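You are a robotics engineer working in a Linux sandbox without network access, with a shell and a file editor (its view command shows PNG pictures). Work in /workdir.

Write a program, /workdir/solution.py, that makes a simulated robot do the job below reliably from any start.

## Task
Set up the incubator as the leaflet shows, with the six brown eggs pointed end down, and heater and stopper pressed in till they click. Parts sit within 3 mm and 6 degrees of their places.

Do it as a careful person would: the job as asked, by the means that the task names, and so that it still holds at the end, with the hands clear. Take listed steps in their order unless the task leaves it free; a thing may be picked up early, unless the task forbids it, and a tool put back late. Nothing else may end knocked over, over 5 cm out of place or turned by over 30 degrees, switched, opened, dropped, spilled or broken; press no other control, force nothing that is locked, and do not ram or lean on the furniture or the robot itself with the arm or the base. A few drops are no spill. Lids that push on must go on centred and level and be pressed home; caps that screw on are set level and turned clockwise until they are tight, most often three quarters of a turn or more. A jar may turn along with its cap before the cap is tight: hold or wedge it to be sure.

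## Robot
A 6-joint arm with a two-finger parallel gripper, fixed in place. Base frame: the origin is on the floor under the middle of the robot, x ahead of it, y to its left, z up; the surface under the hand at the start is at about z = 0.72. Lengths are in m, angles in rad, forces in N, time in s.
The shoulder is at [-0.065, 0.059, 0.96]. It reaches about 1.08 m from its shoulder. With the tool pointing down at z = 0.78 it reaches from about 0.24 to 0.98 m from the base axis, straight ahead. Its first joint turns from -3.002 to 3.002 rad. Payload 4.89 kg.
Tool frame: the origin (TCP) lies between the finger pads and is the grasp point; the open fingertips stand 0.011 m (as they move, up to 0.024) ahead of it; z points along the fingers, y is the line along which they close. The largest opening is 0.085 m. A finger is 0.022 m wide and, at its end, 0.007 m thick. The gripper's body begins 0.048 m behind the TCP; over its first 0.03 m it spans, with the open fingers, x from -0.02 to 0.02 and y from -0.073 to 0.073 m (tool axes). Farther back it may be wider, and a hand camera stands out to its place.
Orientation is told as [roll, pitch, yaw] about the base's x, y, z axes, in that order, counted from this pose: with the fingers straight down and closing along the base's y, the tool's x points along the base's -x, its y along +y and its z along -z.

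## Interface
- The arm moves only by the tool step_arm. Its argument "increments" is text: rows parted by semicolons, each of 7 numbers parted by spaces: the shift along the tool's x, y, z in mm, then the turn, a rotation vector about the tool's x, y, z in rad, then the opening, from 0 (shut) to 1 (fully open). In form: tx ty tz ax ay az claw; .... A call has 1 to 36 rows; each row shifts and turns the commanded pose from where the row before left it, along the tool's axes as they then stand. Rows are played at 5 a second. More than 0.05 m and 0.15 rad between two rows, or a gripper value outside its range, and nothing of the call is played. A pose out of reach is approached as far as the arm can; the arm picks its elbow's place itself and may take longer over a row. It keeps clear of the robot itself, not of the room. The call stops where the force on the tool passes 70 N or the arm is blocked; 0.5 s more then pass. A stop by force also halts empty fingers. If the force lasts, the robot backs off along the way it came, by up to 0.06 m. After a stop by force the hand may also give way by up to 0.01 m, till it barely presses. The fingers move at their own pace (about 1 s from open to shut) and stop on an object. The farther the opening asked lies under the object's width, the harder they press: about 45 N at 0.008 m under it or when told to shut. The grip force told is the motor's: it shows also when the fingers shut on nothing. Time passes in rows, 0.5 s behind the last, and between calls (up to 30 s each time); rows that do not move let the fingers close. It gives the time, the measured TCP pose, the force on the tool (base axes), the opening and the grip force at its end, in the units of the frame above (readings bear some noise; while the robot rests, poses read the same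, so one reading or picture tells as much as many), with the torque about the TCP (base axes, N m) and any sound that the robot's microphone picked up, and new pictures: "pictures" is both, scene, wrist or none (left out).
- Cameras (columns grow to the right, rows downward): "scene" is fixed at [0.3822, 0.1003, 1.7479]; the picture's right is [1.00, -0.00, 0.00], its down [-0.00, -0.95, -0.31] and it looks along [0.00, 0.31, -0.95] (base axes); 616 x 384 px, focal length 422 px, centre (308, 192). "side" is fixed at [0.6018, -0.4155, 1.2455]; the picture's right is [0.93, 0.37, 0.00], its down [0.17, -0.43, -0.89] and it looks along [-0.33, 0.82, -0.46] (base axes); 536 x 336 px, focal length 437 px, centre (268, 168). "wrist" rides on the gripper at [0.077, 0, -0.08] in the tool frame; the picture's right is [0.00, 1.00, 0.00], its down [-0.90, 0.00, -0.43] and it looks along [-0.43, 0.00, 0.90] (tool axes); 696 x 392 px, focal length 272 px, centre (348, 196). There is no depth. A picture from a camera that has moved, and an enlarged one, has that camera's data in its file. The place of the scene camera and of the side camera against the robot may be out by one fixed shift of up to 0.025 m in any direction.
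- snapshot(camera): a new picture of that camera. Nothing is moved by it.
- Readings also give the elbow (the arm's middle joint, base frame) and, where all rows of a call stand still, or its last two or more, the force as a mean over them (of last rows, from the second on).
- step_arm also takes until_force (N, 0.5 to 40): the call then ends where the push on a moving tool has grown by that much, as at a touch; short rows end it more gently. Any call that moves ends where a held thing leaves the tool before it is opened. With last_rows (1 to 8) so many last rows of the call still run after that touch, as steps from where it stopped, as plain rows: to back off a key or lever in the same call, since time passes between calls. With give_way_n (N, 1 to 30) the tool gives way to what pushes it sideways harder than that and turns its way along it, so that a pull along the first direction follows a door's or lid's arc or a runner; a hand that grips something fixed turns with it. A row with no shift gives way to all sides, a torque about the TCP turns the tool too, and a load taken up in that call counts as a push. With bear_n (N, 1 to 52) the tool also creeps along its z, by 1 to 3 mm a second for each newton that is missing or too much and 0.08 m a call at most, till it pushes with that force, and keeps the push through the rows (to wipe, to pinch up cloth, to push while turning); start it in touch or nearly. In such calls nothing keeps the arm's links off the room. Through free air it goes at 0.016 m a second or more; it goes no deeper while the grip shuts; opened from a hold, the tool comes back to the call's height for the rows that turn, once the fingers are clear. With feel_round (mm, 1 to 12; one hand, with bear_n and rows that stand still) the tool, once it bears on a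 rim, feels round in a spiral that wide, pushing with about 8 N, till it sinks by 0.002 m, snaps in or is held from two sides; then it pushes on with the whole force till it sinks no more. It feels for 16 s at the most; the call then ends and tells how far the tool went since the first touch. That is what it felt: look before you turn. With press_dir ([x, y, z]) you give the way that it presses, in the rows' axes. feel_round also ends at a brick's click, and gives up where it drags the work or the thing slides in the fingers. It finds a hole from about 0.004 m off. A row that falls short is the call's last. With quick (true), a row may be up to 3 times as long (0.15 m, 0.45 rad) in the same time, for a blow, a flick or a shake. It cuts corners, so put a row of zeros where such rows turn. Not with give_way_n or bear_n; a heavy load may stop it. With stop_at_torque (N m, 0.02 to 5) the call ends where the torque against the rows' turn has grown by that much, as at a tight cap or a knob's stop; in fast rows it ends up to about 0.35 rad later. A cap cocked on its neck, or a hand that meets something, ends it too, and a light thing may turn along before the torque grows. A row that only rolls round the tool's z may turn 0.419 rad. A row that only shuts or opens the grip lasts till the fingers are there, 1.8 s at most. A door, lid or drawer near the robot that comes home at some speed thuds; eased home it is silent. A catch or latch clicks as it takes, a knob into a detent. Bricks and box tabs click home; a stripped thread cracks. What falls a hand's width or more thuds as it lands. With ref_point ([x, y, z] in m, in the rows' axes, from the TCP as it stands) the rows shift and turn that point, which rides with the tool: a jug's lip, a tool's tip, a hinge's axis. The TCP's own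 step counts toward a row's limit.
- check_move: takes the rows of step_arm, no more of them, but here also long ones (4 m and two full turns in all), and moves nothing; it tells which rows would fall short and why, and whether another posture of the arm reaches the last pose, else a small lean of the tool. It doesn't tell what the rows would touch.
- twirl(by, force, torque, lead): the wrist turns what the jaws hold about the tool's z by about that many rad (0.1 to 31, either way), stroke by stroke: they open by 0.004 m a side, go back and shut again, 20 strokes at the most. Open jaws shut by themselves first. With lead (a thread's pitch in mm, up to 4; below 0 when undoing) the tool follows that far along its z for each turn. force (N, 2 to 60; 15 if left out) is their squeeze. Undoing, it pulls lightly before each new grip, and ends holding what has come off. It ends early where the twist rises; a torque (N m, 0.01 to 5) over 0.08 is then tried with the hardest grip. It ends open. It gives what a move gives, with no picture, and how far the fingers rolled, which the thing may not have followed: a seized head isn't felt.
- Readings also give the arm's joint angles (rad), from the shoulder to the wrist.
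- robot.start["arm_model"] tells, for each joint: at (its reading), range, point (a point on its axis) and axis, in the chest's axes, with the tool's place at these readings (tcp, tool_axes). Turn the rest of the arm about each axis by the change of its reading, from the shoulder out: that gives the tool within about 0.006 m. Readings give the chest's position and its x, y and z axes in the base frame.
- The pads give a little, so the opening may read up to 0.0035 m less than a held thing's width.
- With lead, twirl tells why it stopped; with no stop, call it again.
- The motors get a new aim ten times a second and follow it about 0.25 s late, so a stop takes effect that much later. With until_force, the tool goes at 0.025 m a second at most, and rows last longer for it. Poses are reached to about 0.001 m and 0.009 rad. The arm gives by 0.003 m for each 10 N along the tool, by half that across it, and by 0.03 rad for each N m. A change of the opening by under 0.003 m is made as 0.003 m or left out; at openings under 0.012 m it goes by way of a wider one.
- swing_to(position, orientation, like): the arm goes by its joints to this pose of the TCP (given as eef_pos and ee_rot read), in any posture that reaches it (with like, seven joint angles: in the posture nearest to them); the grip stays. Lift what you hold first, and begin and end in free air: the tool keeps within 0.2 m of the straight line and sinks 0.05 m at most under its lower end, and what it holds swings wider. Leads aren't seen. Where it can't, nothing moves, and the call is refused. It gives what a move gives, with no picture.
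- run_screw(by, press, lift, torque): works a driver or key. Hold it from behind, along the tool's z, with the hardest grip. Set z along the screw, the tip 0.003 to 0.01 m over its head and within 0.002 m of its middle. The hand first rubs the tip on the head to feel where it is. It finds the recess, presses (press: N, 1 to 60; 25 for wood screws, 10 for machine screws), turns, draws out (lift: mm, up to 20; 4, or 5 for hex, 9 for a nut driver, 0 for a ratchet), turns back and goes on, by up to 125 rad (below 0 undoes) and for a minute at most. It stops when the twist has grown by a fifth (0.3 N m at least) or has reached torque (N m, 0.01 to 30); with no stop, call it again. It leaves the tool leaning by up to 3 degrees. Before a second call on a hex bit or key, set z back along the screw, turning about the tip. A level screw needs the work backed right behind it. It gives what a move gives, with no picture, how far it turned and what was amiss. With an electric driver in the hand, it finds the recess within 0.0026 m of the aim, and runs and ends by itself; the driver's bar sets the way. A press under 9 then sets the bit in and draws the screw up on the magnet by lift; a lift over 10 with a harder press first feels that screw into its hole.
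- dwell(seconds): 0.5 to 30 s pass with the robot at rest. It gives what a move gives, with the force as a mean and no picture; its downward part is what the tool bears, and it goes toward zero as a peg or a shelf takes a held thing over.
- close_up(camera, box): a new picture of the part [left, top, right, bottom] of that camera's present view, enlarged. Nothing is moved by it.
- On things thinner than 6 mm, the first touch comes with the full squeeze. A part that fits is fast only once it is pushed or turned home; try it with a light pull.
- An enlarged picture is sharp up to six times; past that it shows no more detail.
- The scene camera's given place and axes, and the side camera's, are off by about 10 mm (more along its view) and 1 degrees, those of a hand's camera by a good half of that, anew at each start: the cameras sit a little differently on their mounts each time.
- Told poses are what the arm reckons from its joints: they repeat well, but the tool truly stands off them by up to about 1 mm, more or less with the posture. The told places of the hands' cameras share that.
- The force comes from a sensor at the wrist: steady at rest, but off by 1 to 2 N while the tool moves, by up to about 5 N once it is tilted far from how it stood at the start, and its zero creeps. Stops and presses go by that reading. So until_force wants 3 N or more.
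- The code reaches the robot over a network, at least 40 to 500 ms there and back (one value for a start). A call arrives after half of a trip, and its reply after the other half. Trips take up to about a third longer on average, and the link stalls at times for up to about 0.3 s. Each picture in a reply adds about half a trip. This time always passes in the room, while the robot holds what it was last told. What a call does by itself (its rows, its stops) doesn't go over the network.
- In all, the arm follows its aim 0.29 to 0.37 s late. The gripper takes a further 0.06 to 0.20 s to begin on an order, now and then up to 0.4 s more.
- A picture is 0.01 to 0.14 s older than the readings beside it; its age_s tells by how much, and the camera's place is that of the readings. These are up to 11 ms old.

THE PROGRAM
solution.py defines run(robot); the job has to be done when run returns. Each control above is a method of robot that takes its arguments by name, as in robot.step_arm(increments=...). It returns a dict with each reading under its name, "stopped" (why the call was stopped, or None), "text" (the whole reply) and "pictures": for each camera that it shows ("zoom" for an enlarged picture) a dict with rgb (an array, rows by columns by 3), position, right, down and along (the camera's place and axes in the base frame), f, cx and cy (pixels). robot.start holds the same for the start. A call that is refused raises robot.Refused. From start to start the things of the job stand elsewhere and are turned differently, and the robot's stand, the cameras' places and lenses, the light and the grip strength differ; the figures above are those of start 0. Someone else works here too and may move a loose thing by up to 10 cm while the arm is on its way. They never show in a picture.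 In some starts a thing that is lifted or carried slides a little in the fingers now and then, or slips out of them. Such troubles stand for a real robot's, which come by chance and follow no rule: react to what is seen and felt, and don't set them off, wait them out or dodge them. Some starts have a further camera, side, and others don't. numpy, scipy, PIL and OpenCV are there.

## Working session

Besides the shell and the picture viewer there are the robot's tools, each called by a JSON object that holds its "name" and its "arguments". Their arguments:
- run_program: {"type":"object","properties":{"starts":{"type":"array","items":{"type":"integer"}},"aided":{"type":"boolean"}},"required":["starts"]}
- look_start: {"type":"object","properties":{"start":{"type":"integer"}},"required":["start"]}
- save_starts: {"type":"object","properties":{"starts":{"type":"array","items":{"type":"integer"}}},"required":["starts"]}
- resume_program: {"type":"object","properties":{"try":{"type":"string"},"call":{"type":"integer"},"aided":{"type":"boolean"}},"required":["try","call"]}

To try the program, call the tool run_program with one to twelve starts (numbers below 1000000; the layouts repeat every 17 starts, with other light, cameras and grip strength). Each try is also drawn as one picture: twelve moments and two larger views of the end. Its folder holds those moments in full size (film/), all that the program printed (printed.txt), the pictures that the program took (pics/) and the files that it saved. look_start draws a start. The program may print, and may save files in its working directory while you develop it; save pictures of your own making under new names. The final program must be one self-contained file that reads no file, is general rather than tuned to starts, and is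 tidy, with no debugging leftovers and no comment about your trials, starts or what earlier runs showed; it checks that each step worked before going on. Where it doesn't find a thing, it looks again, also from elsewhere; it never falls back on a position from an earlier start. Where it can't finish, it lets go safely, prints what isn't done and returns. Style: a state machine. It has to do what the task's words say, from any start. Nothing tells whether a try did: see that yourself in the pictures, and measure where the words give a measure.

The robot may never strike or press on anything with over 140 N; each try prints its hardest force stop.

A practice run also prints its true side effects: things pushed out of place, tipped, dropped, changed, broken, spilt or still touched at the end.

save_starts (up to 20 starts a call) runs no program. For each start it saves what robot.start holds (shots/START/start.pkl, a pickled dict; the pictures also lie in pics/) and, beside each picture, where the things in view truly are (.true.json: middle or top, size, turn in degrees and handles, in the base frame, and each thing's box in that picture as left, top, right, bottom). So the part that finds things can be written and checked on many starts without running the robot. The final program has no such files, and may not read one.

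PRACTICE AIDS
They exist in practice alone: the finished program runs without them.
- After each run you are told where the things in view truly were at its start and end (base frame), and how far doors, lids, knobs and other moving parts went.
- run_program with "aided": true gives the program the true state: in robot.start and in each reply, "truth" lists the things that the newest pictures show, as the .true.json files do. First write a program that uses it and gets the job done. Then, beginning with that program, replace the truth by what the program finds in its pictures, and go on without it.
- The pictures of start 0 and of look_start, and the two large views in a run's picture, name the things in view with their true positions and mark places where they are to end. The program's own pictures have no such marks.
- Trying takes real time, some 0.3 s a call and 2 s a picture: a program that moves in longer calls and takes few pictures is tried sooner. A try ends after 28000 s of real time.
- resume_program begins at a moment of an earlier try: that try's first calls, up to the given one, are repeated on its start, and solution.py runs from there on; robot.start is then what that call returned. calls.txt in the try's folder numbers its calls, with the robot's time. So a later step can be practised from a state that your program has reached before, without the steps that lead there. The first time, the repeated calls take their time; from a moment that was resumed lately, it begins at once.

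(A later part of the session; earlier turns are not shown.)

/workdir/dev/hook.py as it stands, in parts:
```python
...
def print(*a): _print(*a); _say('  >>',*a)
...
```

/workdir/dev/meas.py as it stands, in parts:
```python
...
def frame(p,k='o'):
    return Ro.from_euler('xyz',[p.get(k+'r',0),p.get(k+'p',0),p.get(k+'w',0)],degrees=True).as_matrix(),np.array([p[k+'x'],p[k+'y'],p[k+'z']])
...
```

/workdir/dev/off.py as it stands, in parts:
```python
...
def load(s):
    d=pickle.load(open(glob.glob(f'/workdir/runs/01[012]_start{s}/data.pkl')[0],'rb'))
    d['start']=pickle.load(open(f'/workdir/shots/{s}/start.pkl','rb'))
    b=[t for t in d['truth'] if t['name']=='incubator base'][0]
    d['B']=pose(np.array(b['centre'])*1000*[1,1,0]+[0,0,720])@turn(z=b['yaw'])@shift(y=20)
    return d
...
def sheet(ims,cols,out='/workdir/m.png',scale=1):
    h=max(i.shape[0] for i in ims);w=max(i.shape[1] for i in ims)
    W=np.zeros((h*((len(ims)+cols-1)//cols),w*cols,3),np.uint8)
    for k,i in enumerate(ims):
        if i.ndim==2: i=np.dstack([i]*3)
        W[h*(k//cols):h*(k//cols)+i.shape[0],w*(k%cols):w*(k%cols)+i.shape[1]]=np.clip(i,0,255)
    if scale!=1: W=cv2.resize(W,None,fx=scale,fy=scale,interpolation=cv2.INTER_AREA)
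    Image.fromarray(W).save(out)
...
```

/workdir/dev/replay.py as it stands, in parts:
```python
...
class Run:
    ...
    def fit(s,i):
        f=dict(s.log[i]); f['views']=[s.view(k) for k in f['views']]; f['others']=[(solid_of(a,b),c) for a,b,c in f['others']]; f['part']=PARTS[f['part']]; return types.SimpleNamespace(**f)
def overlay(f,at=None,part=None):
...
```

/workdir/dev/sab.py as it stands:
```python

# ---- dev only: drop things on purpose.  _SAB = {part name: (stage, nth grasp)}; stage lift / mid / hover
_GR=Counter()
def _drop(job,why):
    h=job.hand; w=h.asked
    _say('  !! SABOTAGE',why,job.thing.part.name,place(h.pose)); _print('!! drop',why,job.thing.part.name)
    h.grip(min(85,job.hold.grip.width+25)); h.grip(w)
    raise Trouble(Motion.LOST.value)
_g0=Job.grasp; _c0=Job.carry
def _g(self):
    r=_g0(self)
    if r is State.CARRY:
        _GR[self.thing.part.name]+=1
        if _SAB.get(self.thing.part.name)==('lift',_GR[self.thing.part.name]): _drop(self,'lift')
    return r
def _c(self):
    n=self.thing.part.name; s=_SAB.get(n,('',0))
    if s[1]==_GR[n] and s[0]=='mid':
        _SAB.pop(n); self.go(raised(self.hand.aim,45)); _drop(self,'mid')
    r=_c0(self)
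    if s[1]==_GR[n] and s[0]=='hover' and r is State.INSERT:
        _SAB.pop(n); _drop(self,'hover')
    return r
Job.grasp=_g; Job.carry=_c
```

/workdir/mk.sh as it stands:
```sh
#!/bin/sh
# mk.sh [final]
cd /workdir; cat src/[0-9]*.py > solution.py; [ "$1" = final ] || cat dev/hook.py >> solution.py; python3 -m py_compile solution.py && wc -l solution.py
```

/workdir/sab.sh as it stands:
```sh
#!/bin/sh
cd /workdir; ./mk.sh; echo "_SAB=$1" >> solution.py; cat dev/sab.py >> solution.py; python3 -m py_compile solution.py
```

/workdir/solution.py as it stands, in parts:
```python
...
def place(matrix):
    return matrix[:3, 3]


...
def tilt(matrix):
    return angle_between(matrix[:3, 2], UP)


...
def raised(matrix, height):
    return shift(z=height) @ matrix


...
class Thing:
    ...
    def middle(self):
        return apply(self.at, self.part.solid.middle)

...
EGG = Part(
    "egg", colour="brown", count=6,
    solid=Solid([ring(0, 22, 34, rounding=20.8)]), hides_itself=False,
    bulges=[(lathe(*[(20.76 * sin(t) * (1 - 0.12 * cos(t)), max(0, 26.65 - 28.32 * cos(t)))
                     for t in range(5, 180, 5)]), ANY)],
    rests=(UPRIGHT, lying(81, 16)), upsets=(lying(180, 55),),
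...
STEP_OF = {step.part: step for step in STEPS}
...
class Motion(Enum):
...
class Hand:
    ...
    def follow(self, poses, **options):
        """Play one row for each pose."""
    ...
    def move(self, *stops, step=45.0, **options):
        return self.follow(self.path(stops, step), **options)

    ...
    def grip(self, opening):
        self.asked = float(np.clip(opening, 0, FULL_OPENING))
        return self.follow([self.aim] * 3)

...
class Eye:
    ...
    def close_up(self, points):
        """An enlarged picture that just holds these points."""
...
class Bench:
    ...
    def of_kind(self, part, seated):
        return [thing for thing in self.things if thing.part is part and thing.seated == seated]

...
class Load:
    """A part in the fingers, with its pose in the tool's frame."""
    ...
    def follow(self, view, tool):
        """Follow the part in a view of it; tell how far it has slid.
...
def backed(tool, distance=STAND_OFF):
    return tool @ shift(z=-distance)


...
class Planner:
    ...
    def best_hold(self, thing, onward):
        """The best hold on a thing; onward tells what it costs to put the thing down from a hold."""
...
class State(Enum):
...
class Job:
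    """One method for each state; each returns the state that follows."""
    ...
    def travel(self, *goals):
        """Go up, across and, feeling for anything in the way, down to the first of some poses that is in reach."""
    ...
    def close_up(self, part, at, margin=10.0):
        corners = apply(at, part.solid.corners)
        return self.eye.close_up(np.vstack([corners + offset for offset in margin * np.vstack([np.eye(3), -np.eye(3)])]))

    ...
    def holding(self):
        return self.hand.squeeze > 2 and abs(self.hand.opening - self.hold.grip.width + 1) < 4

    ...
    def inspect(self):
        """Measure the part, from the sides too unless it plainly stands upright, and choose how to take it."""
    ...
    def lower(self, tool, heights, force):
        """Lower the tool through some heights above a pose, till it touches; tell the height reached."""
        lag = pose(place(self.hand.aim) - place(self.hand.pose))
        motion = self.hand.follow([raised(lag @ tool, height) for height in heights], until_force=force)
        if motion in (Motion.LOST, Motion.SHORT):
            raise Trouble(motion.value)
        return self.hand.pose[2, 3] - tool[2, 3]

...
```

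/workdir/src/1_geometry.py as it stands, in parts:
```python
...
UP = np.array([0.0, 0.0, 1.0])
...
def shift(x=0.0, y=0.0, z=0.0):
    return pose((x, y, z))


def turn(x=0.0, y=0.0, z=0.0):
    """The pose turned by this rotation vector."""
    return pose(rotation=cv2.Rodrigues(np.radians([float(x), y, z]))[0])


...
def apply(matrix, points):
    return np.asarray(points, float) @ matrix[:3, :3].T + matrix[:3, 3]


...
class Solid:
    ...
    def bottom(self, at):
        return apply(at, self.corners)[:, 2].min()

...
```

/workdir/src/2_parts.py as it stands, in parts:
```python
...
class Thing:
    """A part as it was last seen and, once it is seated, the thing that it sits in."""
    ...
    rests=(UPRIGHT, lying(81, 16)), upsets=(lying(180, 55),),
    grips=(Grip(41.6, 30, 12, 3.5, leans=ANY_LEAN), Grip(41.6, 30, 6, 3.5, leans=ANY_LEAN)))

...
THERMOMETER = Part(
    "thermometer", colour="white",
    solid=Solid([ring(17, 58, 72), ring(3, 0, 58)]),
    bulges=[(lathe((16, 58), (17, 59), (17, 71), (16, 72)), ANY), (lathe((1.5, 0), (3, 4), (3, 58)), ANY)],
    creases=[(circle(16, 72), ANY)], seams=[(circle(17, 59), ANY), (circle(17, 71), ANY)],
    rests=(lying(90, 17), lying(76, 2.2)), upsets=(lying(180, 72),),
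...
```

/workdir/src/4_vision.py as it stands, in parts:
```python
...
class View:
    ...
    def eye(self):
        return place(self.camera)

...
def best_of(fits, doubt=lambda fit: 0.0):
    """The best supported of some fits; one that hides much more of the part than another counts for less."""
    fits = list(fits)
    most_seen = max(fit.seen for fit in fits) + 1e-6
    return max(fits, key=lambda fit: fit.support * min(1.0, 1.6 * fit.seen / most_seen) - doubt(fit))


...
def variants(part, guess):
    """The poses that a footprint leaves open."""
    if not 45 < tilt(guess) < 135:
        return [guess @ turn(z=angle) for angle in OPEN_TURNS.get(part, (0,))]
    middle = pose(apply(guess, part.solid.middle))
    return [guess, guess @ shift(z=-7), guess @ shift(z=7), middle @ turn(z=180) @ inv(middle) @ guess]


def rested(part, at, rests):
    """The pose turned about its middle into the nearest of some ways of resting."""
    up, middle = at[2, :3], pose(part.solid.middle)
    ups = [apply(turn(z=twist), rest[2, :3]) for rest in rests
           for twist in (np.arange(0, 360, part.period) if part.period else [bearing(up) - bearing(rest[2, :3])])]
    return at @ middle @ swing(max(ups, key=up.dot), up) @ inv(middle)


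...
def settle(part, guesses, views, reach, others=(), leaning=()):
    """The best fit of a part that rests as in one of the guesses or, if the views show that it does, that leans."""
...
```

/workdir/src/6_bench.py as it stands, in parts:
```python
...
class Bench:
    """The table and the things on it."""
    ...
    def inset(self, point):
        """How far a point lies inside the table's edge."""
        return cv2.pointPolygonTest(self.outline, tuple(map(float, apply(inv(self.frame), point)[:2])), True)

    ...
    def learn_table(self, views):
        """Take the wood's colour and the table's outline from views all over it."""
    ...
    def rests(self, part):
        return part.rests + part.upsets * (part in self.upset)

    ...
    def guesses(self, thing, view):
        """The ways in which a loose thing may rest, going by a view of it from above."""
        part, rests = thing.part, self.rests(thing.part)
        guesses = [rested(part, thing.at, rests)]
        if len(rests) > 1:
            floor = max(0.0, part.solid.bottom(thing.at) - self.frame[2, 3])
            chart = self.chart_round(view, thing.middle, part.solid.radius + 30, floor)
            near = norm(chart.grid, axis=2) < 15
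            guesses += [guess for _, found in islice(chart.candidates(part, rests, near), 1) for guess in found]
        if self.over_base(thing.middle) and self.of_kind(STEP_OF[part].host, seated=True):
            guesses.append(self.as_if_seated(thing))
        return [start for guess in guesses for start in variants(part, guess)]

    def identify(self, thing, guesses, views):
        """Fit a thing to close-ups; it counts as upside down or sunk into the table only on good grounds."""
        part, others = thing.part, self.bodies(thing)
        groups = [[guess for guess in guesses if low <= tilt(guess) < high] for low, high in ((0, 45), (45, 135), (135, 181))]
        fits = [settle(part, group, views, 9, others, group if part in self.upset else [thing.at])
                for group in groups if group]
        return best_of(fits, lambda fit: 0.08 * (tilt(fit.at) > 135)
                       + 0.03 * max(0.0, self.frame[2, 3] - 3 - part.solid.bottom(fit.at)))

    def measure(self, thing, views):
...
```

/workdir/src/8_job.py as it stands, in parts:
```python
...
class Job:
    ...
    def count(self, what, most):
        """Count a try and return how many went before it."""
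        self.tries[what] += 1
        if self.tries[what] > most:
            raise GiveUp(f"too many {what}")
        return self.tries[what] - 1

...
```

{"name": "run_program", "arguments": {"starts": [19,102], "aided": true}}

```text
start 19: the program ran to its end; ended at 117 s after 71 calls; force stops 0; side effects: none; picture: runs/032_start19/film.png
truly, at the start (base frame, m): incubator base middle [0.45, 0.377, 0.744], turned -45.0 degrees; blue water pot middle [0.3, 0.291, 0.73], turned 45.0 degrees; blue water pot middle [0.356, 0.243, 0.73], turned 55.0 degrees; stem thermometer middle [0.168, 0.421, 0.737], turned -47.0 degrees; brown egg middle [0.473, 0.185, 0.755], turned -45.0 degrees; brown egg middle [0.52, 0.231, 0.755], turned -45.0 degrees; clear dome middle [0.347, 0.579, 0.77], turned -45.0 degrees; brown egg middle [0.566, 0.185, 0.755], turned -45.0 degrees; brown egg middle [0.584, 0.043, 0.747], turned 109.0 degrees; white egg carrier middle [0.698, 0.252, 0.74], turned -42.0 degrees; brown egg middle [0.613, 0.138, 0.755], turned -45.0 degrees; black drive shaft middle [0.32, 0.409, 0.761], turned -45.0 degrees; brown egg middle [0.451, 0.106, 0.747], turned 148.0 degrees; yellow heater middle [0.162, 0.541, 0.74], turned -146.0 degrees; blue filler stopper middle [0.051, 0.502, 0.73], turned -43.0 degrees; wooden egg stand middle [0.543, 0.161, 0.732], turned -45.0 degrees
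truly, at the end (base frame, m): incubator base middle [0.45, 0.377, 0.744], turned -45.0 degrees; blue water pot middle [0.3, 0.291, 0.73], turned 45.0 degrees; blue water pot middle [0.356, 0.243, 0.73], turned 55.0 degrees; stem thermometer middle [0.168, 0.421, 0.737], turned -47.0 degrees; brown egg middle [0.473, 0.185, 0.755], turned -45.0 degrees; brown egg middle [0.52, 0.232, 0.755], turned -45.0 degrees; clear dome middle [0.347, 0.579, 0.77], turned -45.0 degrees; brown egg middle [0.566, 0.186, 0.755], turned -45.0 degrees; brown egg middle [0.584, 0.043, 0.747], turned 109.0 degrees; white egg carrier middle [0.698, 0.252, 0.74], turned -42.0 degrees; brown egg middle [0.613, 0.139, 0.755], turned -45.0 degrees; black drive shaft middle [0.32, 0.409, 0.761], turned -45.0 degrees; brown egg middle [0.451, 0.106, 0.747], turned 148.0 degrees; yellow heater middle [0.162, 0.541, 0.74], turned -146.0 degrees; blue filler stopper middle [0.051, 0.502, 0.73], turned -43.0 degrees; wooden egg stand middle [0.543, 0.162, 0.732], turned -45.0 degrees
[520. 231. 755.] 5.5 0.0399 23.8 None
[567. 185. 755.] 8 0.0393 41.5 None
[613. 139. 755.] 12 0.0397 40.2 None
[473. 186. 755.] 41 0.0384 39.2 None

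start 102: the program ran to its end; ended at 112 s after 66 calls; force stops 0; side effects: none; picture: runs/032_start102/film.png
truly, at the start (base frame, m): incubator base middle [0.38, 0.448, 0.744], turned -45.0 degrees; blue water pot middle [0.257, 0.331, 0.73], turned 158.0 degrees; blue water pot middle [0.469, 0.581, 0.73], turned -123.0 degrees; stem thermometer middle [0.159, 0.398, 0.737], turned 11.0 degrees; brown egg middle [0.34, 0.208, 0.747], turned 118.0 degrees; brown egg middle [0.449, 0.302, 0.755], turned -45.0 degrees; clear dome middle [0.283, 0.665, 0.77], turned -45.0 degrees; brown egg middle [0.496, 0.255, 0.755], turned -45.0 degrees; brown egg middle [0.519, 0.09, 0.747], turned 28.0 degrees; white egg carrier middle [0.604, 0.358, 0.74], turned -46.0 degrees; brown egg middle [0.542, 0.209, 0.755], turned -45.0 degrees; black drive shaft middle [0.25, 0.48, 0.761], turned -45.0 degrees; brown egg middle [0.449, 0.209, 0.755], turned -45.0 degrees; yellow heater middle [0.1, 0.493, 0.739], turned -11.0 degrees; blue filler stopper middle [0.318, 0.266, 0.73], turned -126.0 degrees; wooden egg stand middle [0.472, 0.232, 0.732], turned -45.0 degrees
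truly, at the end (base frame, m): incubator base middle [0.38, 0.448, 0.744], turned -45.0 degrees; blue water pot middle [0.257, 0.331, 0.73], turned 158.0 degrees; blue water pot middle [0.469, 0.581, 0.73], turned -123.0 degrees; stem thermometer middle [0.159, 0.398, 0.737], turned 11.0 degrees; brown egg middle [0.34, 0.208, 0.747], turned 118.0 degrees; brown egg middle [0.449, 0.303, 0.755], turned -45.0 degrees; clear dome middle [0.283, 0.665, 0.77], turned -45.0 degrees; brown egg middle [0.496, 0.256, 0.755], turned -45.0 degrees; brown egg middle [0.519, 0.09, 0.747], turned 28.0 degrees; white egg carrier middle [0.604, 0.358, 0.74], turned -46.0 degrees; brown egg middle [0.542, 0.21, 0.755], turned -45.0 degrees; black drive shaft middle [0.25, 0.48, 0.761], turned -45.0 degrees; brown egg middle [0.449, 0.209, 0.755], turned -45.0 degrees; yellow heater middle [0.1, 0.493, 0.739], turned -11.0 degrees; blue filler stopper middle [0.318, 0.266, 0.73], turned -126.0 degrees; wooden egg stand middle [0.472, 0.233, 0.732], turned -45.0 degrees
[495. 256. 755.] 5.5 0.0408 18.6 None
[449. 303. 755.] 8 0.0399 22.9 None
[449. 209. 755.] 12 0.0399 35.3 None
[542. 209. 755.] 41 0.0399 36.1 None
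```

```bash
cd /workdir && cat > dev/x10.py <<'E'

def run(robot):
    job = Job(robot); state = State.FIND_BASE
    while state is not State.CHOOSE:
        state = getattr(job, state.name.lower())()
    bench, planner, hand = job.bench, job.planner, job.hand
    planner.hold_for_seat = lambda t, s: planner.best_hold(t, lambda h: 0)
    job.step = STEP_OF[EGG]
    eggs = [e for e in bench.of_kind(EGG, False) if e.middle[2] > 751]
    out = []; fresh = True
    for k in range(36):
        if not eggs: break
        job.thing = egg = eggs[0]; job.stock_is_fresh = True
        if fresh and (job.inspect() is not State.GRASP or tilt(egg.at) > 10):
            eggs.pop(0); continue
        fresh = False
        squeeze = (3.5, 7.5)[k % 2]
        tool = egg.at @ job.hold.tool; hand.asked = job.hold.opening
        job.travel(backed(tool, 25)); hand.move(tool, step=8)
        hand.grip(41.6 - squeeze); force = hand.squeeze
        job.load = load = Load(EGG, job.hold, inv(hand.pose) @ egg.at); held = load.held
        m = hand.move(raised(tool, 30), step=5)
        if m is Motion.ARRIVED:
            m = hand.move(raised(tool, 32), raised(tool, 33), raised(tool, 34), raised(tool, 30), raised(tool, 31), raised(tool, 30), step=5)
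        if m is Motion.ARRIVED and job.holding():
            load.follow(job.close_up(EGG, hand.pose @ held, margin=8), hand.pose)
            slide = place(load.held)[2] - place(held)[2]
            out.append(f"{force:.0f}" + (f"(slid {slide:.1f})" if slide > 1.8 else ""))
            m = hand.move(raised(tool, max(0, slide) + 0.5), step=5)
            fresh = slide > 1.8
        if m is not Motion.ARRIVED or not job.holding():
            out.append(f"{force:.0f}(OUT d{job.hold.grip.depth})"); fresh = True
        job.load = None
        hand.grip(52); hand.move(backed(hand.aim, 25), step=8)
    print(" ".join(out))
E
cat src/[0-9]*.py dev/x10.py > solution.py
```

```text
(no output)
```

{"name": "run_program", "arguments": {"starts": [0,106,108,105,3], "aided": true}}

```text
start 0: the program ran to its end; ended at 650 s after 390 calls; force stops 0; side effects: none; picture: runs/033_start0/film.png
truly, at the start (base frame, m): incubator base middle [0.38, 0.448, 0.744], turned -45.0 degrees; blue water pot middle [0.257, 0.331, 0.73], turned 159.0 degrees; blue water pot middle [0.469, 0.581, 0.73], turned -123.0 degrees; stem thermometer middle [0.159, 0.398, 0.737], turned 11.0 degrees; brown egg middle [0.34, 0.208, 0.747], turned 118.0 degrees; brown egg middle [0.449, 0.302, 0.755], turned -45.0 degrees; clear dome middle [0.283, 0.665, 0.77], turned -45.0 degrees; brown egg middle [0.496, 0.255, 0.755], turned -45.0 degrees; brown egg middle [0.519, 0.09, 0.747], turned 28.0 degrees; white egg carrier middle [0.604, 0.358, 0.74], turned -46.0 degrees; brown egg middle [0.542, 0.209, 0.755], turned -45.0 degrees; black drive shaft middle [0.25, 0.48, 0.761], turned -45.0 degrees; brown egg middle [0.449, 0.209, 0.755], turned -45.0 degrees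; yellow heater middle [0.1, 0.493, 0.739], turned -11.0 degrees; blue filler stopper middle [0.318, 0.266, 0.73], turned -126.0 degrees; incubator parts board middle [0.17, 0.52, 0.743], turned -45.0 degrees
truly, at the end (base frame, m): incubator base middle [0.38, 0.448, 0.744], turned -45.0 degrees; blue water pot middle [0.257, 0.331, 0.73], turned 159.0 degrees; blue water pot middle [0.469, 0.581, 0.73], turned -123.0 degrees; stem thermometer middle [0.159, 0.398, 0.737], turned 11.0 degrees; brown egg middle [0.34, 0.208, 0.747], turned 118.0 degrees; brown egg middle [0.45, 0.302, 0.756], turned -50.0 degrees; clear dome middle [0.283, 0.665, 0.77], turned -45.0 degrees; brown egg middle [0.497, 0.257, 0.756], turned -45.0 degrees; brown egg middle [0.519, 0.09, 0.747], turned 28.0 degrees; white egg carrier middle [0.604, 0.358, 0.74], turned -46.0 degrees; brown egg middle [0.542, 0.208, 0.755], turned -45.0 degrees; black drive shaft middle [0.25, 0.48, 0.761], turned -45.0 degrees; brown egg middle [0.449, 0.208, 0.755], turned -45.0 degrees; yellow heater middle [0.1, 0.493, 0.739], turned -11.0 degrees; blue filler stopper middle [0.318, 0.266, 0.73], turned -126.0 degrees; wooden egg stand middle [0.473, 0.231, 0.732], turned -45.0 degrees
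7 26 9 25 8 25 10 24 9 25 9 25 5 25 7 25 8 29 7 28 9(OUT d12) 9 25 9 26 8 26 9 25 9 24 8 25(slid 5.8) 6(slid 2.3) 24

start 106: the program ran to its end; ended at 600 s after 393 calls; force stops 0; side effects: none; picture: runs/033_start106/film.png
truly, at the start (base frame, m): incubator base middle [0.521, 0.448, 0.744], turned -45.0 degrees; blue water pot middle [0.348, 0.35, 0.73], turned 47.0 degrees; blue water pot middle [0.432, 0.302, 0.73], turned -50.0 degrees; stem thermometer middle [0.289, 0.503, 0.743], turned -143.0 degrees; brown egg middle [0.501, 0.182, 0.747], turned -70.0 degrees; brown egg middle [0.59, 0.302, 0.755], turned -45.0 degrees; clear dome middle [0.412, 0.655, 0.77], turned -45.0 degrees; brown egg middle [0.637, 0.255, 0.755], turned -45.0 degrees; brown egg middle [0.636, 0.091, 0.747], turned 49.0 degrees; white egg carrier middle [0.739, 0.357, 0.74], turned -45.0 degrees; brown egg middle [0.789, 0.226, 0.747], turned -159.0 degrees; black drive shaft middle [0.391, 0.48, 0.761], turned -45.0 degrees; brown egg middle [0.573, 0.128, 0.747], turned -158.0 degrees; yellow heater middle [0.255, 0.588, 0.742], turned 90.0 degrees; blue filler stopper middle [0.193, 0.511, 0.73], turned 24.0 degrees; wooden egg stand middle [0.614, 0.232, 0.732], turned -45.0 degrees
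truly, at the end (base frame, m): incubator base middle [0.521, 0.448, 0.744], turned -45.0 degrees; blue water pot middle [0.348, 0.35, 0.73], turned 47.0 degrees; blue water pot middle [0.432, 0.302, 0.73], turned -50.0 degrees; stem thermometer middle [0.289, 0.503, 0.743], turned -143.0 degrees; brown egg middle [0.501, 0.182, 0.747], turned -70.0 degrees; brown egg middle [0.59, 0.302, 0.755], turned -48.0 degrees; clear dome middle [0.412, 0.655, 0.77], turned -45.0 degrees; brown egg middle [0.637, 0.253, 0.754], turned -43.0 degrees; brown egg middle [0.636, 0.091, 0.747], turned 49.0 degrees; white egg carrier middle [0.739, 0.357, 0.74], turned -45.0 degrees; brown egg middle [0.789, 0.226, 0.747], turned -159.0 degrees; black drive shaft middle [0.391, 0.48, 0.761], turned -45.0 degrees; brown egg middle [0.573, 0.128, 0.747], turned -158.0 degrees; yellow heater middle [0.255, 0.588, 0.742], turned 90.0 degrees; blue filler stopper middle [0.193, 0.511, 0.73], turned 24.0 degrees; wooden egg stand middle [0.614, 0.232, 0.732], turned -45.0 degrees
14 26(slid 2.0) 10 24 5 26(slid 1.8) 5 26 5 26 6 26 5 28 5 26 5 26 6 26 6 25 6 26 6 29 4 25 2(OUT d6) 14 27(slid 2.3) 9 26 10 25

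start 108: the program ran to its end; ended at 678 s after 385 calls; force stops 0; side effects: none; picture: runs/033_start108/film.png
truly, at the start (base frame, m): incubator base middle [0.634, 0.481, 0.744], turned -45.0 degrees; blue water pot middle [0.489, 0.406, 0.73], turned -135.0 degrees; blue water pot middle [0.533, 0.332, 0.73], turned -61.0 degrees; stem thermometer middle [0.301, 0.563, 0.737], turned -119.0 degrees; brown egg middle [0.584, 0.273, 0.747], turned -110.0 degrees; brown egg middle [0.696, 0.337, 0.755], turned -45.0 degrees; clear dome middle [0.501, 0.713, 0.77], turned -44.0 degrees; brown egg middle [0.743, 0.291, 0.755], turned -45.0 degrees; brown egg middle [0.719, 0.11, 0.747], turned 118.0 degrees; white egg carrier middle [0.865, 0.427, 0.74], turned -46.0 degrees; brown egg middle [0.877, 0.232, 0.747], turned -48.0 degrees; black drive shaft middle [0.497, 0.516, 0.761], turned -45.0 degrees; brown egg middle [0.696, 0.244, 0.755], turned -45.0 degrees; yellow heater middle [0.371, 0.503, 0.739], turned 92.0 degrees; blue filler stopper middle [0.256, 0.62, 0.73], turned -121.0 degrees; incubator parts board middle [0.417, 0.556, 0.743], turned -45.0 degrees
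truly, at the end (base frame, m): incubator base middle [0.634, 0.481, 0.744], turned -45.0 degrees; blue water pot middle [0.489, 0.406, 0.73], turned -135.0 degrees; blue water pot middle [0.533, 0.332, 0.73], turned -61.0 degrees; stem thermometer middle [0.301, 0.563, 0.737], turned -119.0 degrees; brown egg middle [0.584, 0.273, 0.747], turned -110.0 degrees; brown egg middle [0.696, 0.339, 0.755], turned -45.0 degrees; clear dome middle [0.501, 0.713, 0.77], turned -44.0 degrees; brown egg middle [0.744, 0.29, 0.756], turned -51.0 degrees; brown egg middle [0.719, 0.11, 0.747], turned 118.0 degrees; white egg carrier middle [0.865, 0.427, 0.74], turned -46.0 degrees; brown egg middle [0.877, 0.232, 0.747], turned -48.0 degrees; black drive shaft middle [0.497, 0.516, 0.761], turned -45.0 degrees; brown egg middle [0.697, 0.246, 0.755], turned -45.0 degrees; yellow heater middle [0.371, 0.503, 0.739], turned 92.0 degrees; blue filler stopper middle [0.256, 0.62, 0.73], turned -121.0 degrees; wooden egg stand middle [0.72, 0.269, 0.732], turned -45.0 degrees
8 25 7 27 8 24 8 24 10 24 10 24 12 32 12 31 16 31 13 27 11 24 11 25 11 24 11 24 11 25(OUT d12) 6 23 10 25 8 24

start 105: the program ran to its end; ended at 659 s after 402 calls; force stops 0; side effects: none; picture: runs/033_start105/film.png
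truly, at the start (base frame, m): incubator base middle [0.438, 0.432, 0.744], turned -45.0 degrees; blue water pot middle [0.247, 0.371, 0.73], turned -124.0 degrees; blue water pot middle [0.376, 0.25, 0.73], turned -47.0 degrees; stem thermometer middle [0.206, 0.553, 0.743], turned -130.0 degrees; brown egg middle [0.482, 0.255, 0.755], turned -45.0 degrees; brown egg middle [0.528, 0.302, 0.755], turned -45.0 degrees; clear dome middle [0.348, 0.666, 0.77], turned -47.0 degrees; brown egg middle [0.575, 0.256, 0.755], turned -45.0 degrees; brown egg middle [0.551, 0.092, 0.747], turned 45.0 degrees; white egg carrier middle [0.68, 0.358, 0.74], turned -33.0 degrees; brown egg middle [0.622, 0.209, 0.755], turned -45.0 degrees; black drive shaft middle [0.32, 0.48, 0.761], turned -45.0 degrees; brown egg middle [0.529, 0.209, 0.755], turned -45.0 degrees; yellow heater middle [0.095, 0.505, 0.736], turned 63.0 degrees; blue filler stopper middle [0.235, 0.455, 0.736], turned -159.0 degrees; wooden egg stand middle [0.552, 0.232, 0.732], turned -45.0 degrees
truly, at the end (base frame, m): incubator base middle [0.438, 0.432, 0.744], turned -45.0 degrees; blue water pot middle [0.247, 0.371, 0.73], turned -124.0 degrees; blue water pot middle [0.376, 0.25, 0.73], turned -47.0 degrees; stem thermometer middle [0.206, 0.553, 0.743], turned -130.0 degrees; brown egg middle [0.482, 0.256, 0.755], turned -45.0 degrees; brown egg middle [0.529, 0.3, 0.756], turned -50.0 degrees; clear dome middle [0.348, 0.666, 0.77], turned -47.0 degrees; brown egg middle [0.577, 0.255, 0.756], turned -54.0 degrees; brown egg middle [0.551, 0.092, 0.747], turned 45.0 degrees; white egg carrier middle [0.68, 0.358, 0.74], turned -33.0 degrees; brown egg middle [0.622, 0.209, 0.755], turned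 -45.0 degrees; black drive shaft middle [0.32, 0.48, 0.761], turned -45.0 degrees; brown egg middle [0.529, 0.209, 0.755], turned -45.0 degrees; yellow heater middle [0.095, 0.505, 0.736], turned 63.0 degrees; blue filler stopper middle [0.235, 0.455, 0.736], turned -159.0 degrees; wooden egg stand middle [0.552, 0.232, 0.732], turned -45.0 degrees
10 29 10(OUT d12) 10 29 10 26 9 24 9 25 9 24 9 24 9 24 6 24 5 25 6 25 6 24 10 27 10 27 9 26 9 25 9 26

start 3: the program ran to its end; ended at 627 s after 392 calls; force stops 0; side effects: none; picture: runs/033_start3/film.png
truly, at the start (base frame, m): incubator base middle [0.438, 0.432, 0.744], turned -45.0 degrees; blue water pot middle [0.247, 0.371, 0.73], turned -124.0 degrees; blue water pot middle [0.375, 0.25, 0.73], turned -47.0 degrees; stem thermometer middle [0.206, 0.553, 0.743], turned -130.0 degrees; brown egg middle [0.482, 0.255, 0.755], turned -45.0 degrees; brown egg middle [0.528, 0.302, 0.755], turned -45.0 degrees; clear dome middle [0.348, 0.666, 0.77], turned -47.0 degrees; brown egg middle [0.575, 0.256, 0.755], turned -45.0 degrees; brown egg middle [0.551, 0.092, 0.747], turned 45.0 degrees; white egg carrier middle [0.68, 0.358, 0.74], turned -33.0 degrees; brown egg middle [0.622, 0.209, 0.755], turned -45.0 degrees; black drive shaft middle [0.32, 0.48, 0.761], turned -45.0 degrees; brown egg middle [0.529, 0.209, 0.755], turned -45.0 degrees; yellow heater middle [0.095, 0.505, 0.736], turned 63.0 degrees; blue filler stopper middle [0.235, 0.455, 0.736], turned -159.0 degrees; incubator parts board middle [0.24, 0.52, 0.743], turned -45.0 degrees
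truly, at the end (base frame, m): incubator base middle [0.438, 0.432, 0.744], turned -45.0 degrees; blue water pot middle [0.247, 0.371, 0.73], turned -124.0 degrees; blue water pot middle [0.375, 0.25, 0.73], turned -47.0 degrees; stem thermometer middle [0.206, 0.553, 0.743], turned -130.0 degrees; brown egg middle [0.482, 0.253, 0.756], turned -49.0 degrees; brown egg middle [0.529, 0.302, 0.755], turned -45.0 degrees; clear dome middle [0.348, 0.666, 0.77], turned -47.0 degrees; brown egg middle [0.576, 0.257, 0.756], turned -52.0 degrees; brown egg middle [0.551, 0.092, 0.747], turned 45.0 degrees; white egg carrier middle [0.68, 0.358, 0.74], turned -33.0 degrees; brown egg middle [0.622, 0.209, 0.755], turned -45.0 degrees; black drive shaft middle [0.32, 0.48, 0.761], turned -45.0 degrees; brown egg middle [0.529, 0.209, 0.755], turned -45.0 degrees; yellow heater middle [0.095, 0.505, 0.736], turned 63.0 degrees; blue filler stopper middle [0.235, 0.455, 0.736], turned -159.0 degrees; wooden egg stand middle [0.552, 0.232, 0.732], turned -45.0 degrees
12 32 13 35 11 32 11 31 8 25(slid 1.9) 8 26 8 28 8 25 8 25 7 25 8(OUT d12) 12 35 11 31(slid 1.8) 11 26 8 25(slid 1.8) 8 26 7 28 8 25
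```

```bash
cd /workdir && sed -i 's/Grip(41.6, 30, 12, 3.5, leans=ANY_LEAN), Grip(41.6, 30, 6, 3.5, leans=ANY_LEAN)/Grip(41.6, 30, 12, 6.5, leans=ANY_LEAN), Grip(41.6, 30, 6, 6.5, leans=ANY_LEAN)/' src/2_parts.py && awk '/SABOTAGE lift thermometer/{p=1} p' runs/031_start113/log.txt | cut -c1-170 | head -40
```

```text
  !! SABOTAGE lift thermometer [271.9 384.  782.8]
  >> grasp: the part has slipped out of the fingers
RECOVER call550 t799 thermometer w25.6/0 
SURVEY call552 t802 thermometer w48.4/0 
CHOOSE call560 t815 thermometer w85.1/0 
INSPECT call560 t815 thermometer w85.1/0 
   fit#416 thermometer sup 0.26 seen 0.83 at [256.14 370.27 727.31] moved [-13.34   2.47  -8.73] tilt 76.0 turned [-14.     0.69   8.71]
   fit#417 thermometer sup 0.51 seen 0.87 at [262.64 348.31 749.25] moved [-0.42 -1.44 -5.79] tilt 177.8 turned [ 2.12  0.59 -6.62]
   fit#418 thermometer sup 0.26 seen 0.81 at [255.01 367.72 717.39] moved [-14.47  -0.07 -18.66] tilt 76.0 turned [-14.01   0.43  10.82]
   fit#419 thermometer sup 0.31 seen 0.88 at [260.84 349.29 739.89] moved [-1.81  0.99 -9.36] tilt 180.0 turned [-0.    0.    1.66]
  >> the thermometer is not where it was
SURVEY call569 t843 thermometer w85.1/0 
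CHOOSE call577 t857 thermometer w85.1/0 
INSPECT call577 t857 thermometer w85.1/0 
   fit#448 thermometer sup 0.30 seen 0.81 at [272.75 365.96 727.3 ] moved [-0.97 -1.84 -8.75] tilt 76.0 turned [-12.4    6.5   -5.75]
   fit#449 thermometer sup 0.40 seen 0.85 at [262.47 349.02 753.9 ] moved [ 0.47 -1.79 -1.15] tilt 180.0 turned [-0.  -0.   1.2]
  >> the thermometer is not where it was
SURVEY call580 t874 thermometer w85.1/0 
CHOOSE call588 t884 thermometer w85.1/0 
  >> no thermometer is to be seen
SURVEY call588 t884 thermometer w85.1/0 
CHOOSE call596 t907 thermometer w85.1/0 
INSPECT call596 t907 thermometer w85.1/0 
   fit#527 thermometer sup 0.24 seen 0.81 at [263.76 373.37 735.96] moved [-3.6   5.58 -0.09] tilt 90.0 turned [ 0.   -0.   -2.41]
   fit#528 thermometer sup 0.41 seen 0.85 at [264.6  353.77 755.4 ] moved [2.6  2.96 0.35] tilt 180.0 turned [-0.    0.   -0.09]
  >> the thermometer is not where it was
SURVEY call599 t927 thermometer w85.1/0 
CHOOSE call607 t939 thermometer w85.1/0 
INSPECT call607 t939 thermometer w85.1/0 
   fit#557 thermometer sup 0.25 seen 0.82 at [276.39 371.32 736.18] moved [2.67 3.51 0.14] tilt 90.0 turned [-0.    0.   -2.09]
   fit#558 thermometer sup 0.41 seen 0.83 at [262.44 350.8  754.43] moved [-1.68 -0.01 -0.61] tilt 180.0 turned [-0.   -0.    3.55]
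  >> the thermometer is not where it was
SURVEY call610 t955 thermometer w85.1/0 
CHOOSE call618 t967 thermometer w85.1/0 
INSPECT call618 t967 thermometer w85.1/0 
   fit#587 thermometer sup 0.27 seen 0.81 at [254.03 365.03 737.84] moved [-16.59 -15.74   1.37] tilt 90.0 turned [ 0.    0.   42.39]
   fit#588 thermometer sup 0.17 seen 0.83 at [258.92 370.29 755.5 ] moved [0.04 0.15 0.03] tilt 180.0 turned [ 0.  -0.  -0.1]
  >> the thermometer is not where it was
SURVEY call621 t986 thermometer w85.1/0 
CHOOSE call629 t997 thermometer w85.1/0 
```

```bash
cd /workdir && cat > t.py <<'E'
exec(open('/workdir/dev/replay.py').read())
r=Run('031_start113')
ims=overlay(r.fit(418))
vs=r.fit(415).views; ims.append(min(vs,key=lambda v:norm(v.eye[:2]-(252,329))).rgb)
sheet(ims,2)
E
python3 t.py
```

```text
(no output)
```

View /workdir/m.png

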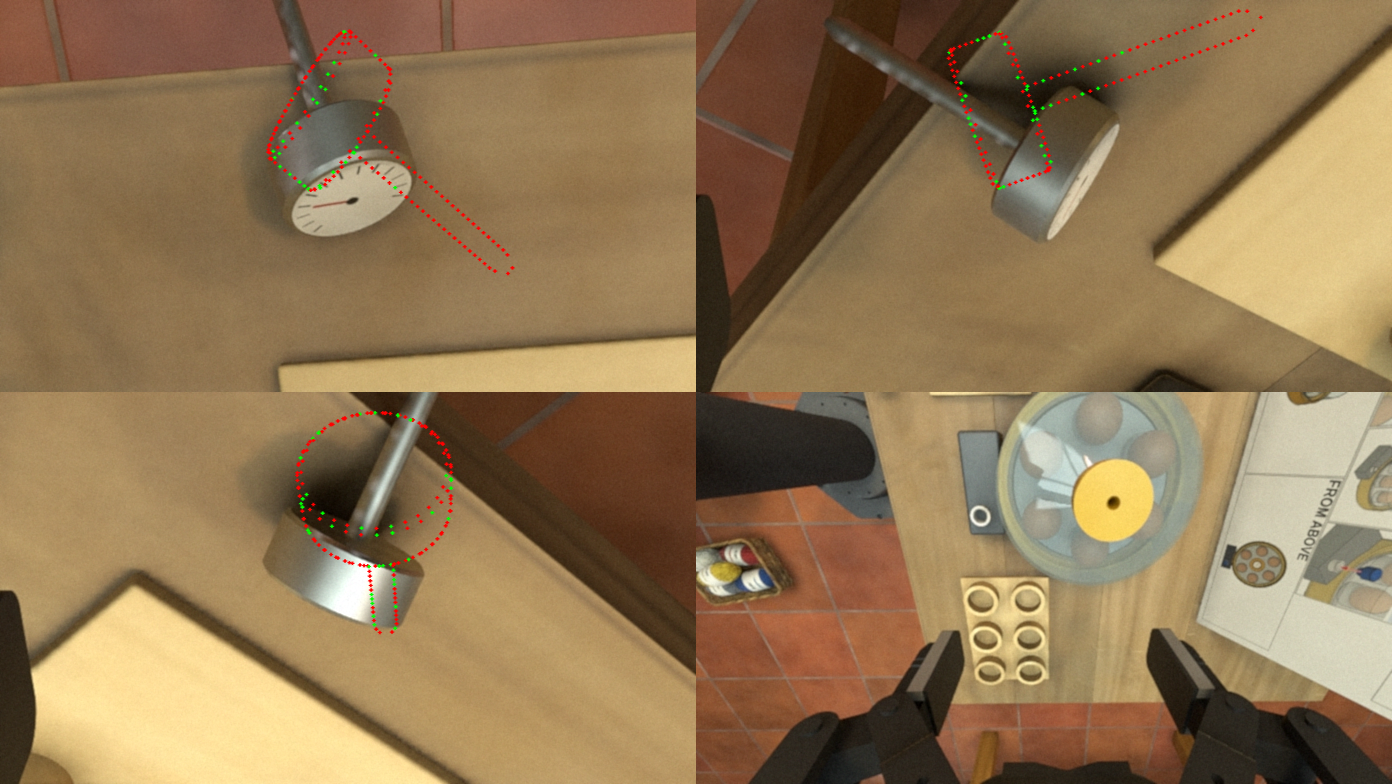

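```bash
cd /workdir && cat > dev/sub.py <<'E'
def sub(f,a,b):
    f=f if '/' in f else __import__('glob').glob(f'/workdir/src/{f}_*.py')[0]
    s=open(f).read(); assert s.count(a)==1,(f,a,s.count(a)); open(f,'w').write(s.replace(a,b))
E
python3 - <<'E'
exec(open('dev/sub.py').read())
sub('6','''        if len(rests) > 1:
            floor = max(0.0, part.solid.bottom(thing.at) - self.frame[2, 3])
            chart''','''        floor = max(0.0, part.solid.bottom(thing.at) - self.frame[2, 3])
        if len(rests) > 1:
            chart''')
sub('6','''        return [start for guess in guesses for start in variants(part, guess)]

    def identify''','''        guesses = [start for guess in guesses for start in variants(part, guess)]
        if part in self.upset:      # its bulk shows best, so it may point any way from there
            bulk = part.grips[0].height * UP
            laid = [turn(z=heading) @ rest for rest in rests if 45 < tilt(rest) < 135 for heading in range(0, 360, 20)]
            guesses += [shift(*(apply(thing.at, bulk) - apply(at, bulk))[:2], self.frame[2, 3] + floor) @ at for at in laid]
        return guesses

    def sunk(self, part, at):
        """How deep a part in this pose reaches into the table."""
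        lowest = min(apply(at, part.solid.corners), key=lambda corner: corner[2])
        return max(0.0, self.frame[2, 3] - lowest[2]) * (self.inset(lowest) > 0)

    def identify''')
sub('6','''        return best_of(fits, lambda fit: 0.08 * (tilt(fit.at) > 135)
                       + 0.03 * max(0.0, self.frame[2, 3] - 3 - part.solid.bottom(fit.at)))
''','''        return best_of(fits, lambda fit: 0.08 * (tilt(fit.at) > 135) + 0.03 * max(0.0, self.sunk(part, fit.at) - 3))
''')
E
cat > t.py <<'E'
exec(open('/workdir/dev/replay.py').read())
r=Run('031_start113')
cal=max([x for x in r.log if x['state']=='calibrate'],key=lambda x:x['support'])
b=Bench(cal['at']); b.learn_table(r.fit(415).views); b.upset.add(THERMOMETER)
for i,j in((416,418),(448,None),(527,None),(557,None),(587,None)):
    f=r.fit(i); th=Thing(THERMOMETER,f.guess[0]); t0=time.time()
    g=b.guesses(th,f.views[0]); fit=b.identify(th,g,f.views); print(i,apply(th.at,65*UP),len(g),round(fit.support,2),apply(fit.at,36*UP),round(tilt(fit.at)),round(time.time()-t0,1))
    if j:
        th.at=fit.at; fit=b.identify(th,[rested(th.part,th.at,b.rests(th.part)),*g],r.fit(j).views); print('  ',round(fit.support,2),apply(fit.at,36*UP),round(tilt(fit.at)),round(time.time()-t0,1))
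E
python3 t.py
```

```text
416 [265.85 339.02 736.04] 49 0.86 [252.15 328.87 723.39] 62 1.3
   0.53 [251.2  327.92 722.86] 67 5.0
448 [261.57 341.47 736.04] 49 0.84 [252.17 329.04 722.42] 61 1.3
527 [268.17 338.8  736.04] 49 0.46 [246.15 320.2  733.03] 90 1.3
557 [261.57 341.47 736.04] 49 0.82 [252.04 329.08 722.63] 61 1.3
587 [264.37 352.45 736.47] 49 0.49 [252.45 328.54 729.54] 67 1.3
```

```bash
cd /workdir && python3 - <<'E'
exec(open('dev/sub.py').read())
sub('6','''        fits = [settle(part, group, views, 9, others, group if part in self.upset else [thing.at])
                for group in groups if group]''','''        fits = [settle(part, group, views, 9, others, [thing.at, *group * (part in self.upset)])
                for group in groups if group]''')
E
python3 t.py; ./sab.sh "{'water pot':('hover',2),'drive shaft':('mid',1),'egg':('hover',3),'heater':('mid',1),'thermometer':('mid',1),'stopper':('hover',1)}"
```

```text
416 [265.85 339.02 736.04] 49 0.86 [252.15 328.87 723.39] 62 1.3
   0.88 [252.04 329.05 723.61] 62 4.9
448 [261.57 341.47 736.04] 49 0.84 [252.17 329.04 722.42] 61 1.3
527 [268.17 338.8  736.04] 49 0.46 [246.15 320.2  733.03] 90 1.3
557 [261.57 341.47 736.04] 49 0.82 [252.04 329.08 722.63] 61 1.3
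587 [264.37 352.45 736.47] 49 0.49 [252.45 328.54 729.54] 67 1.3
2090 solution.py
```

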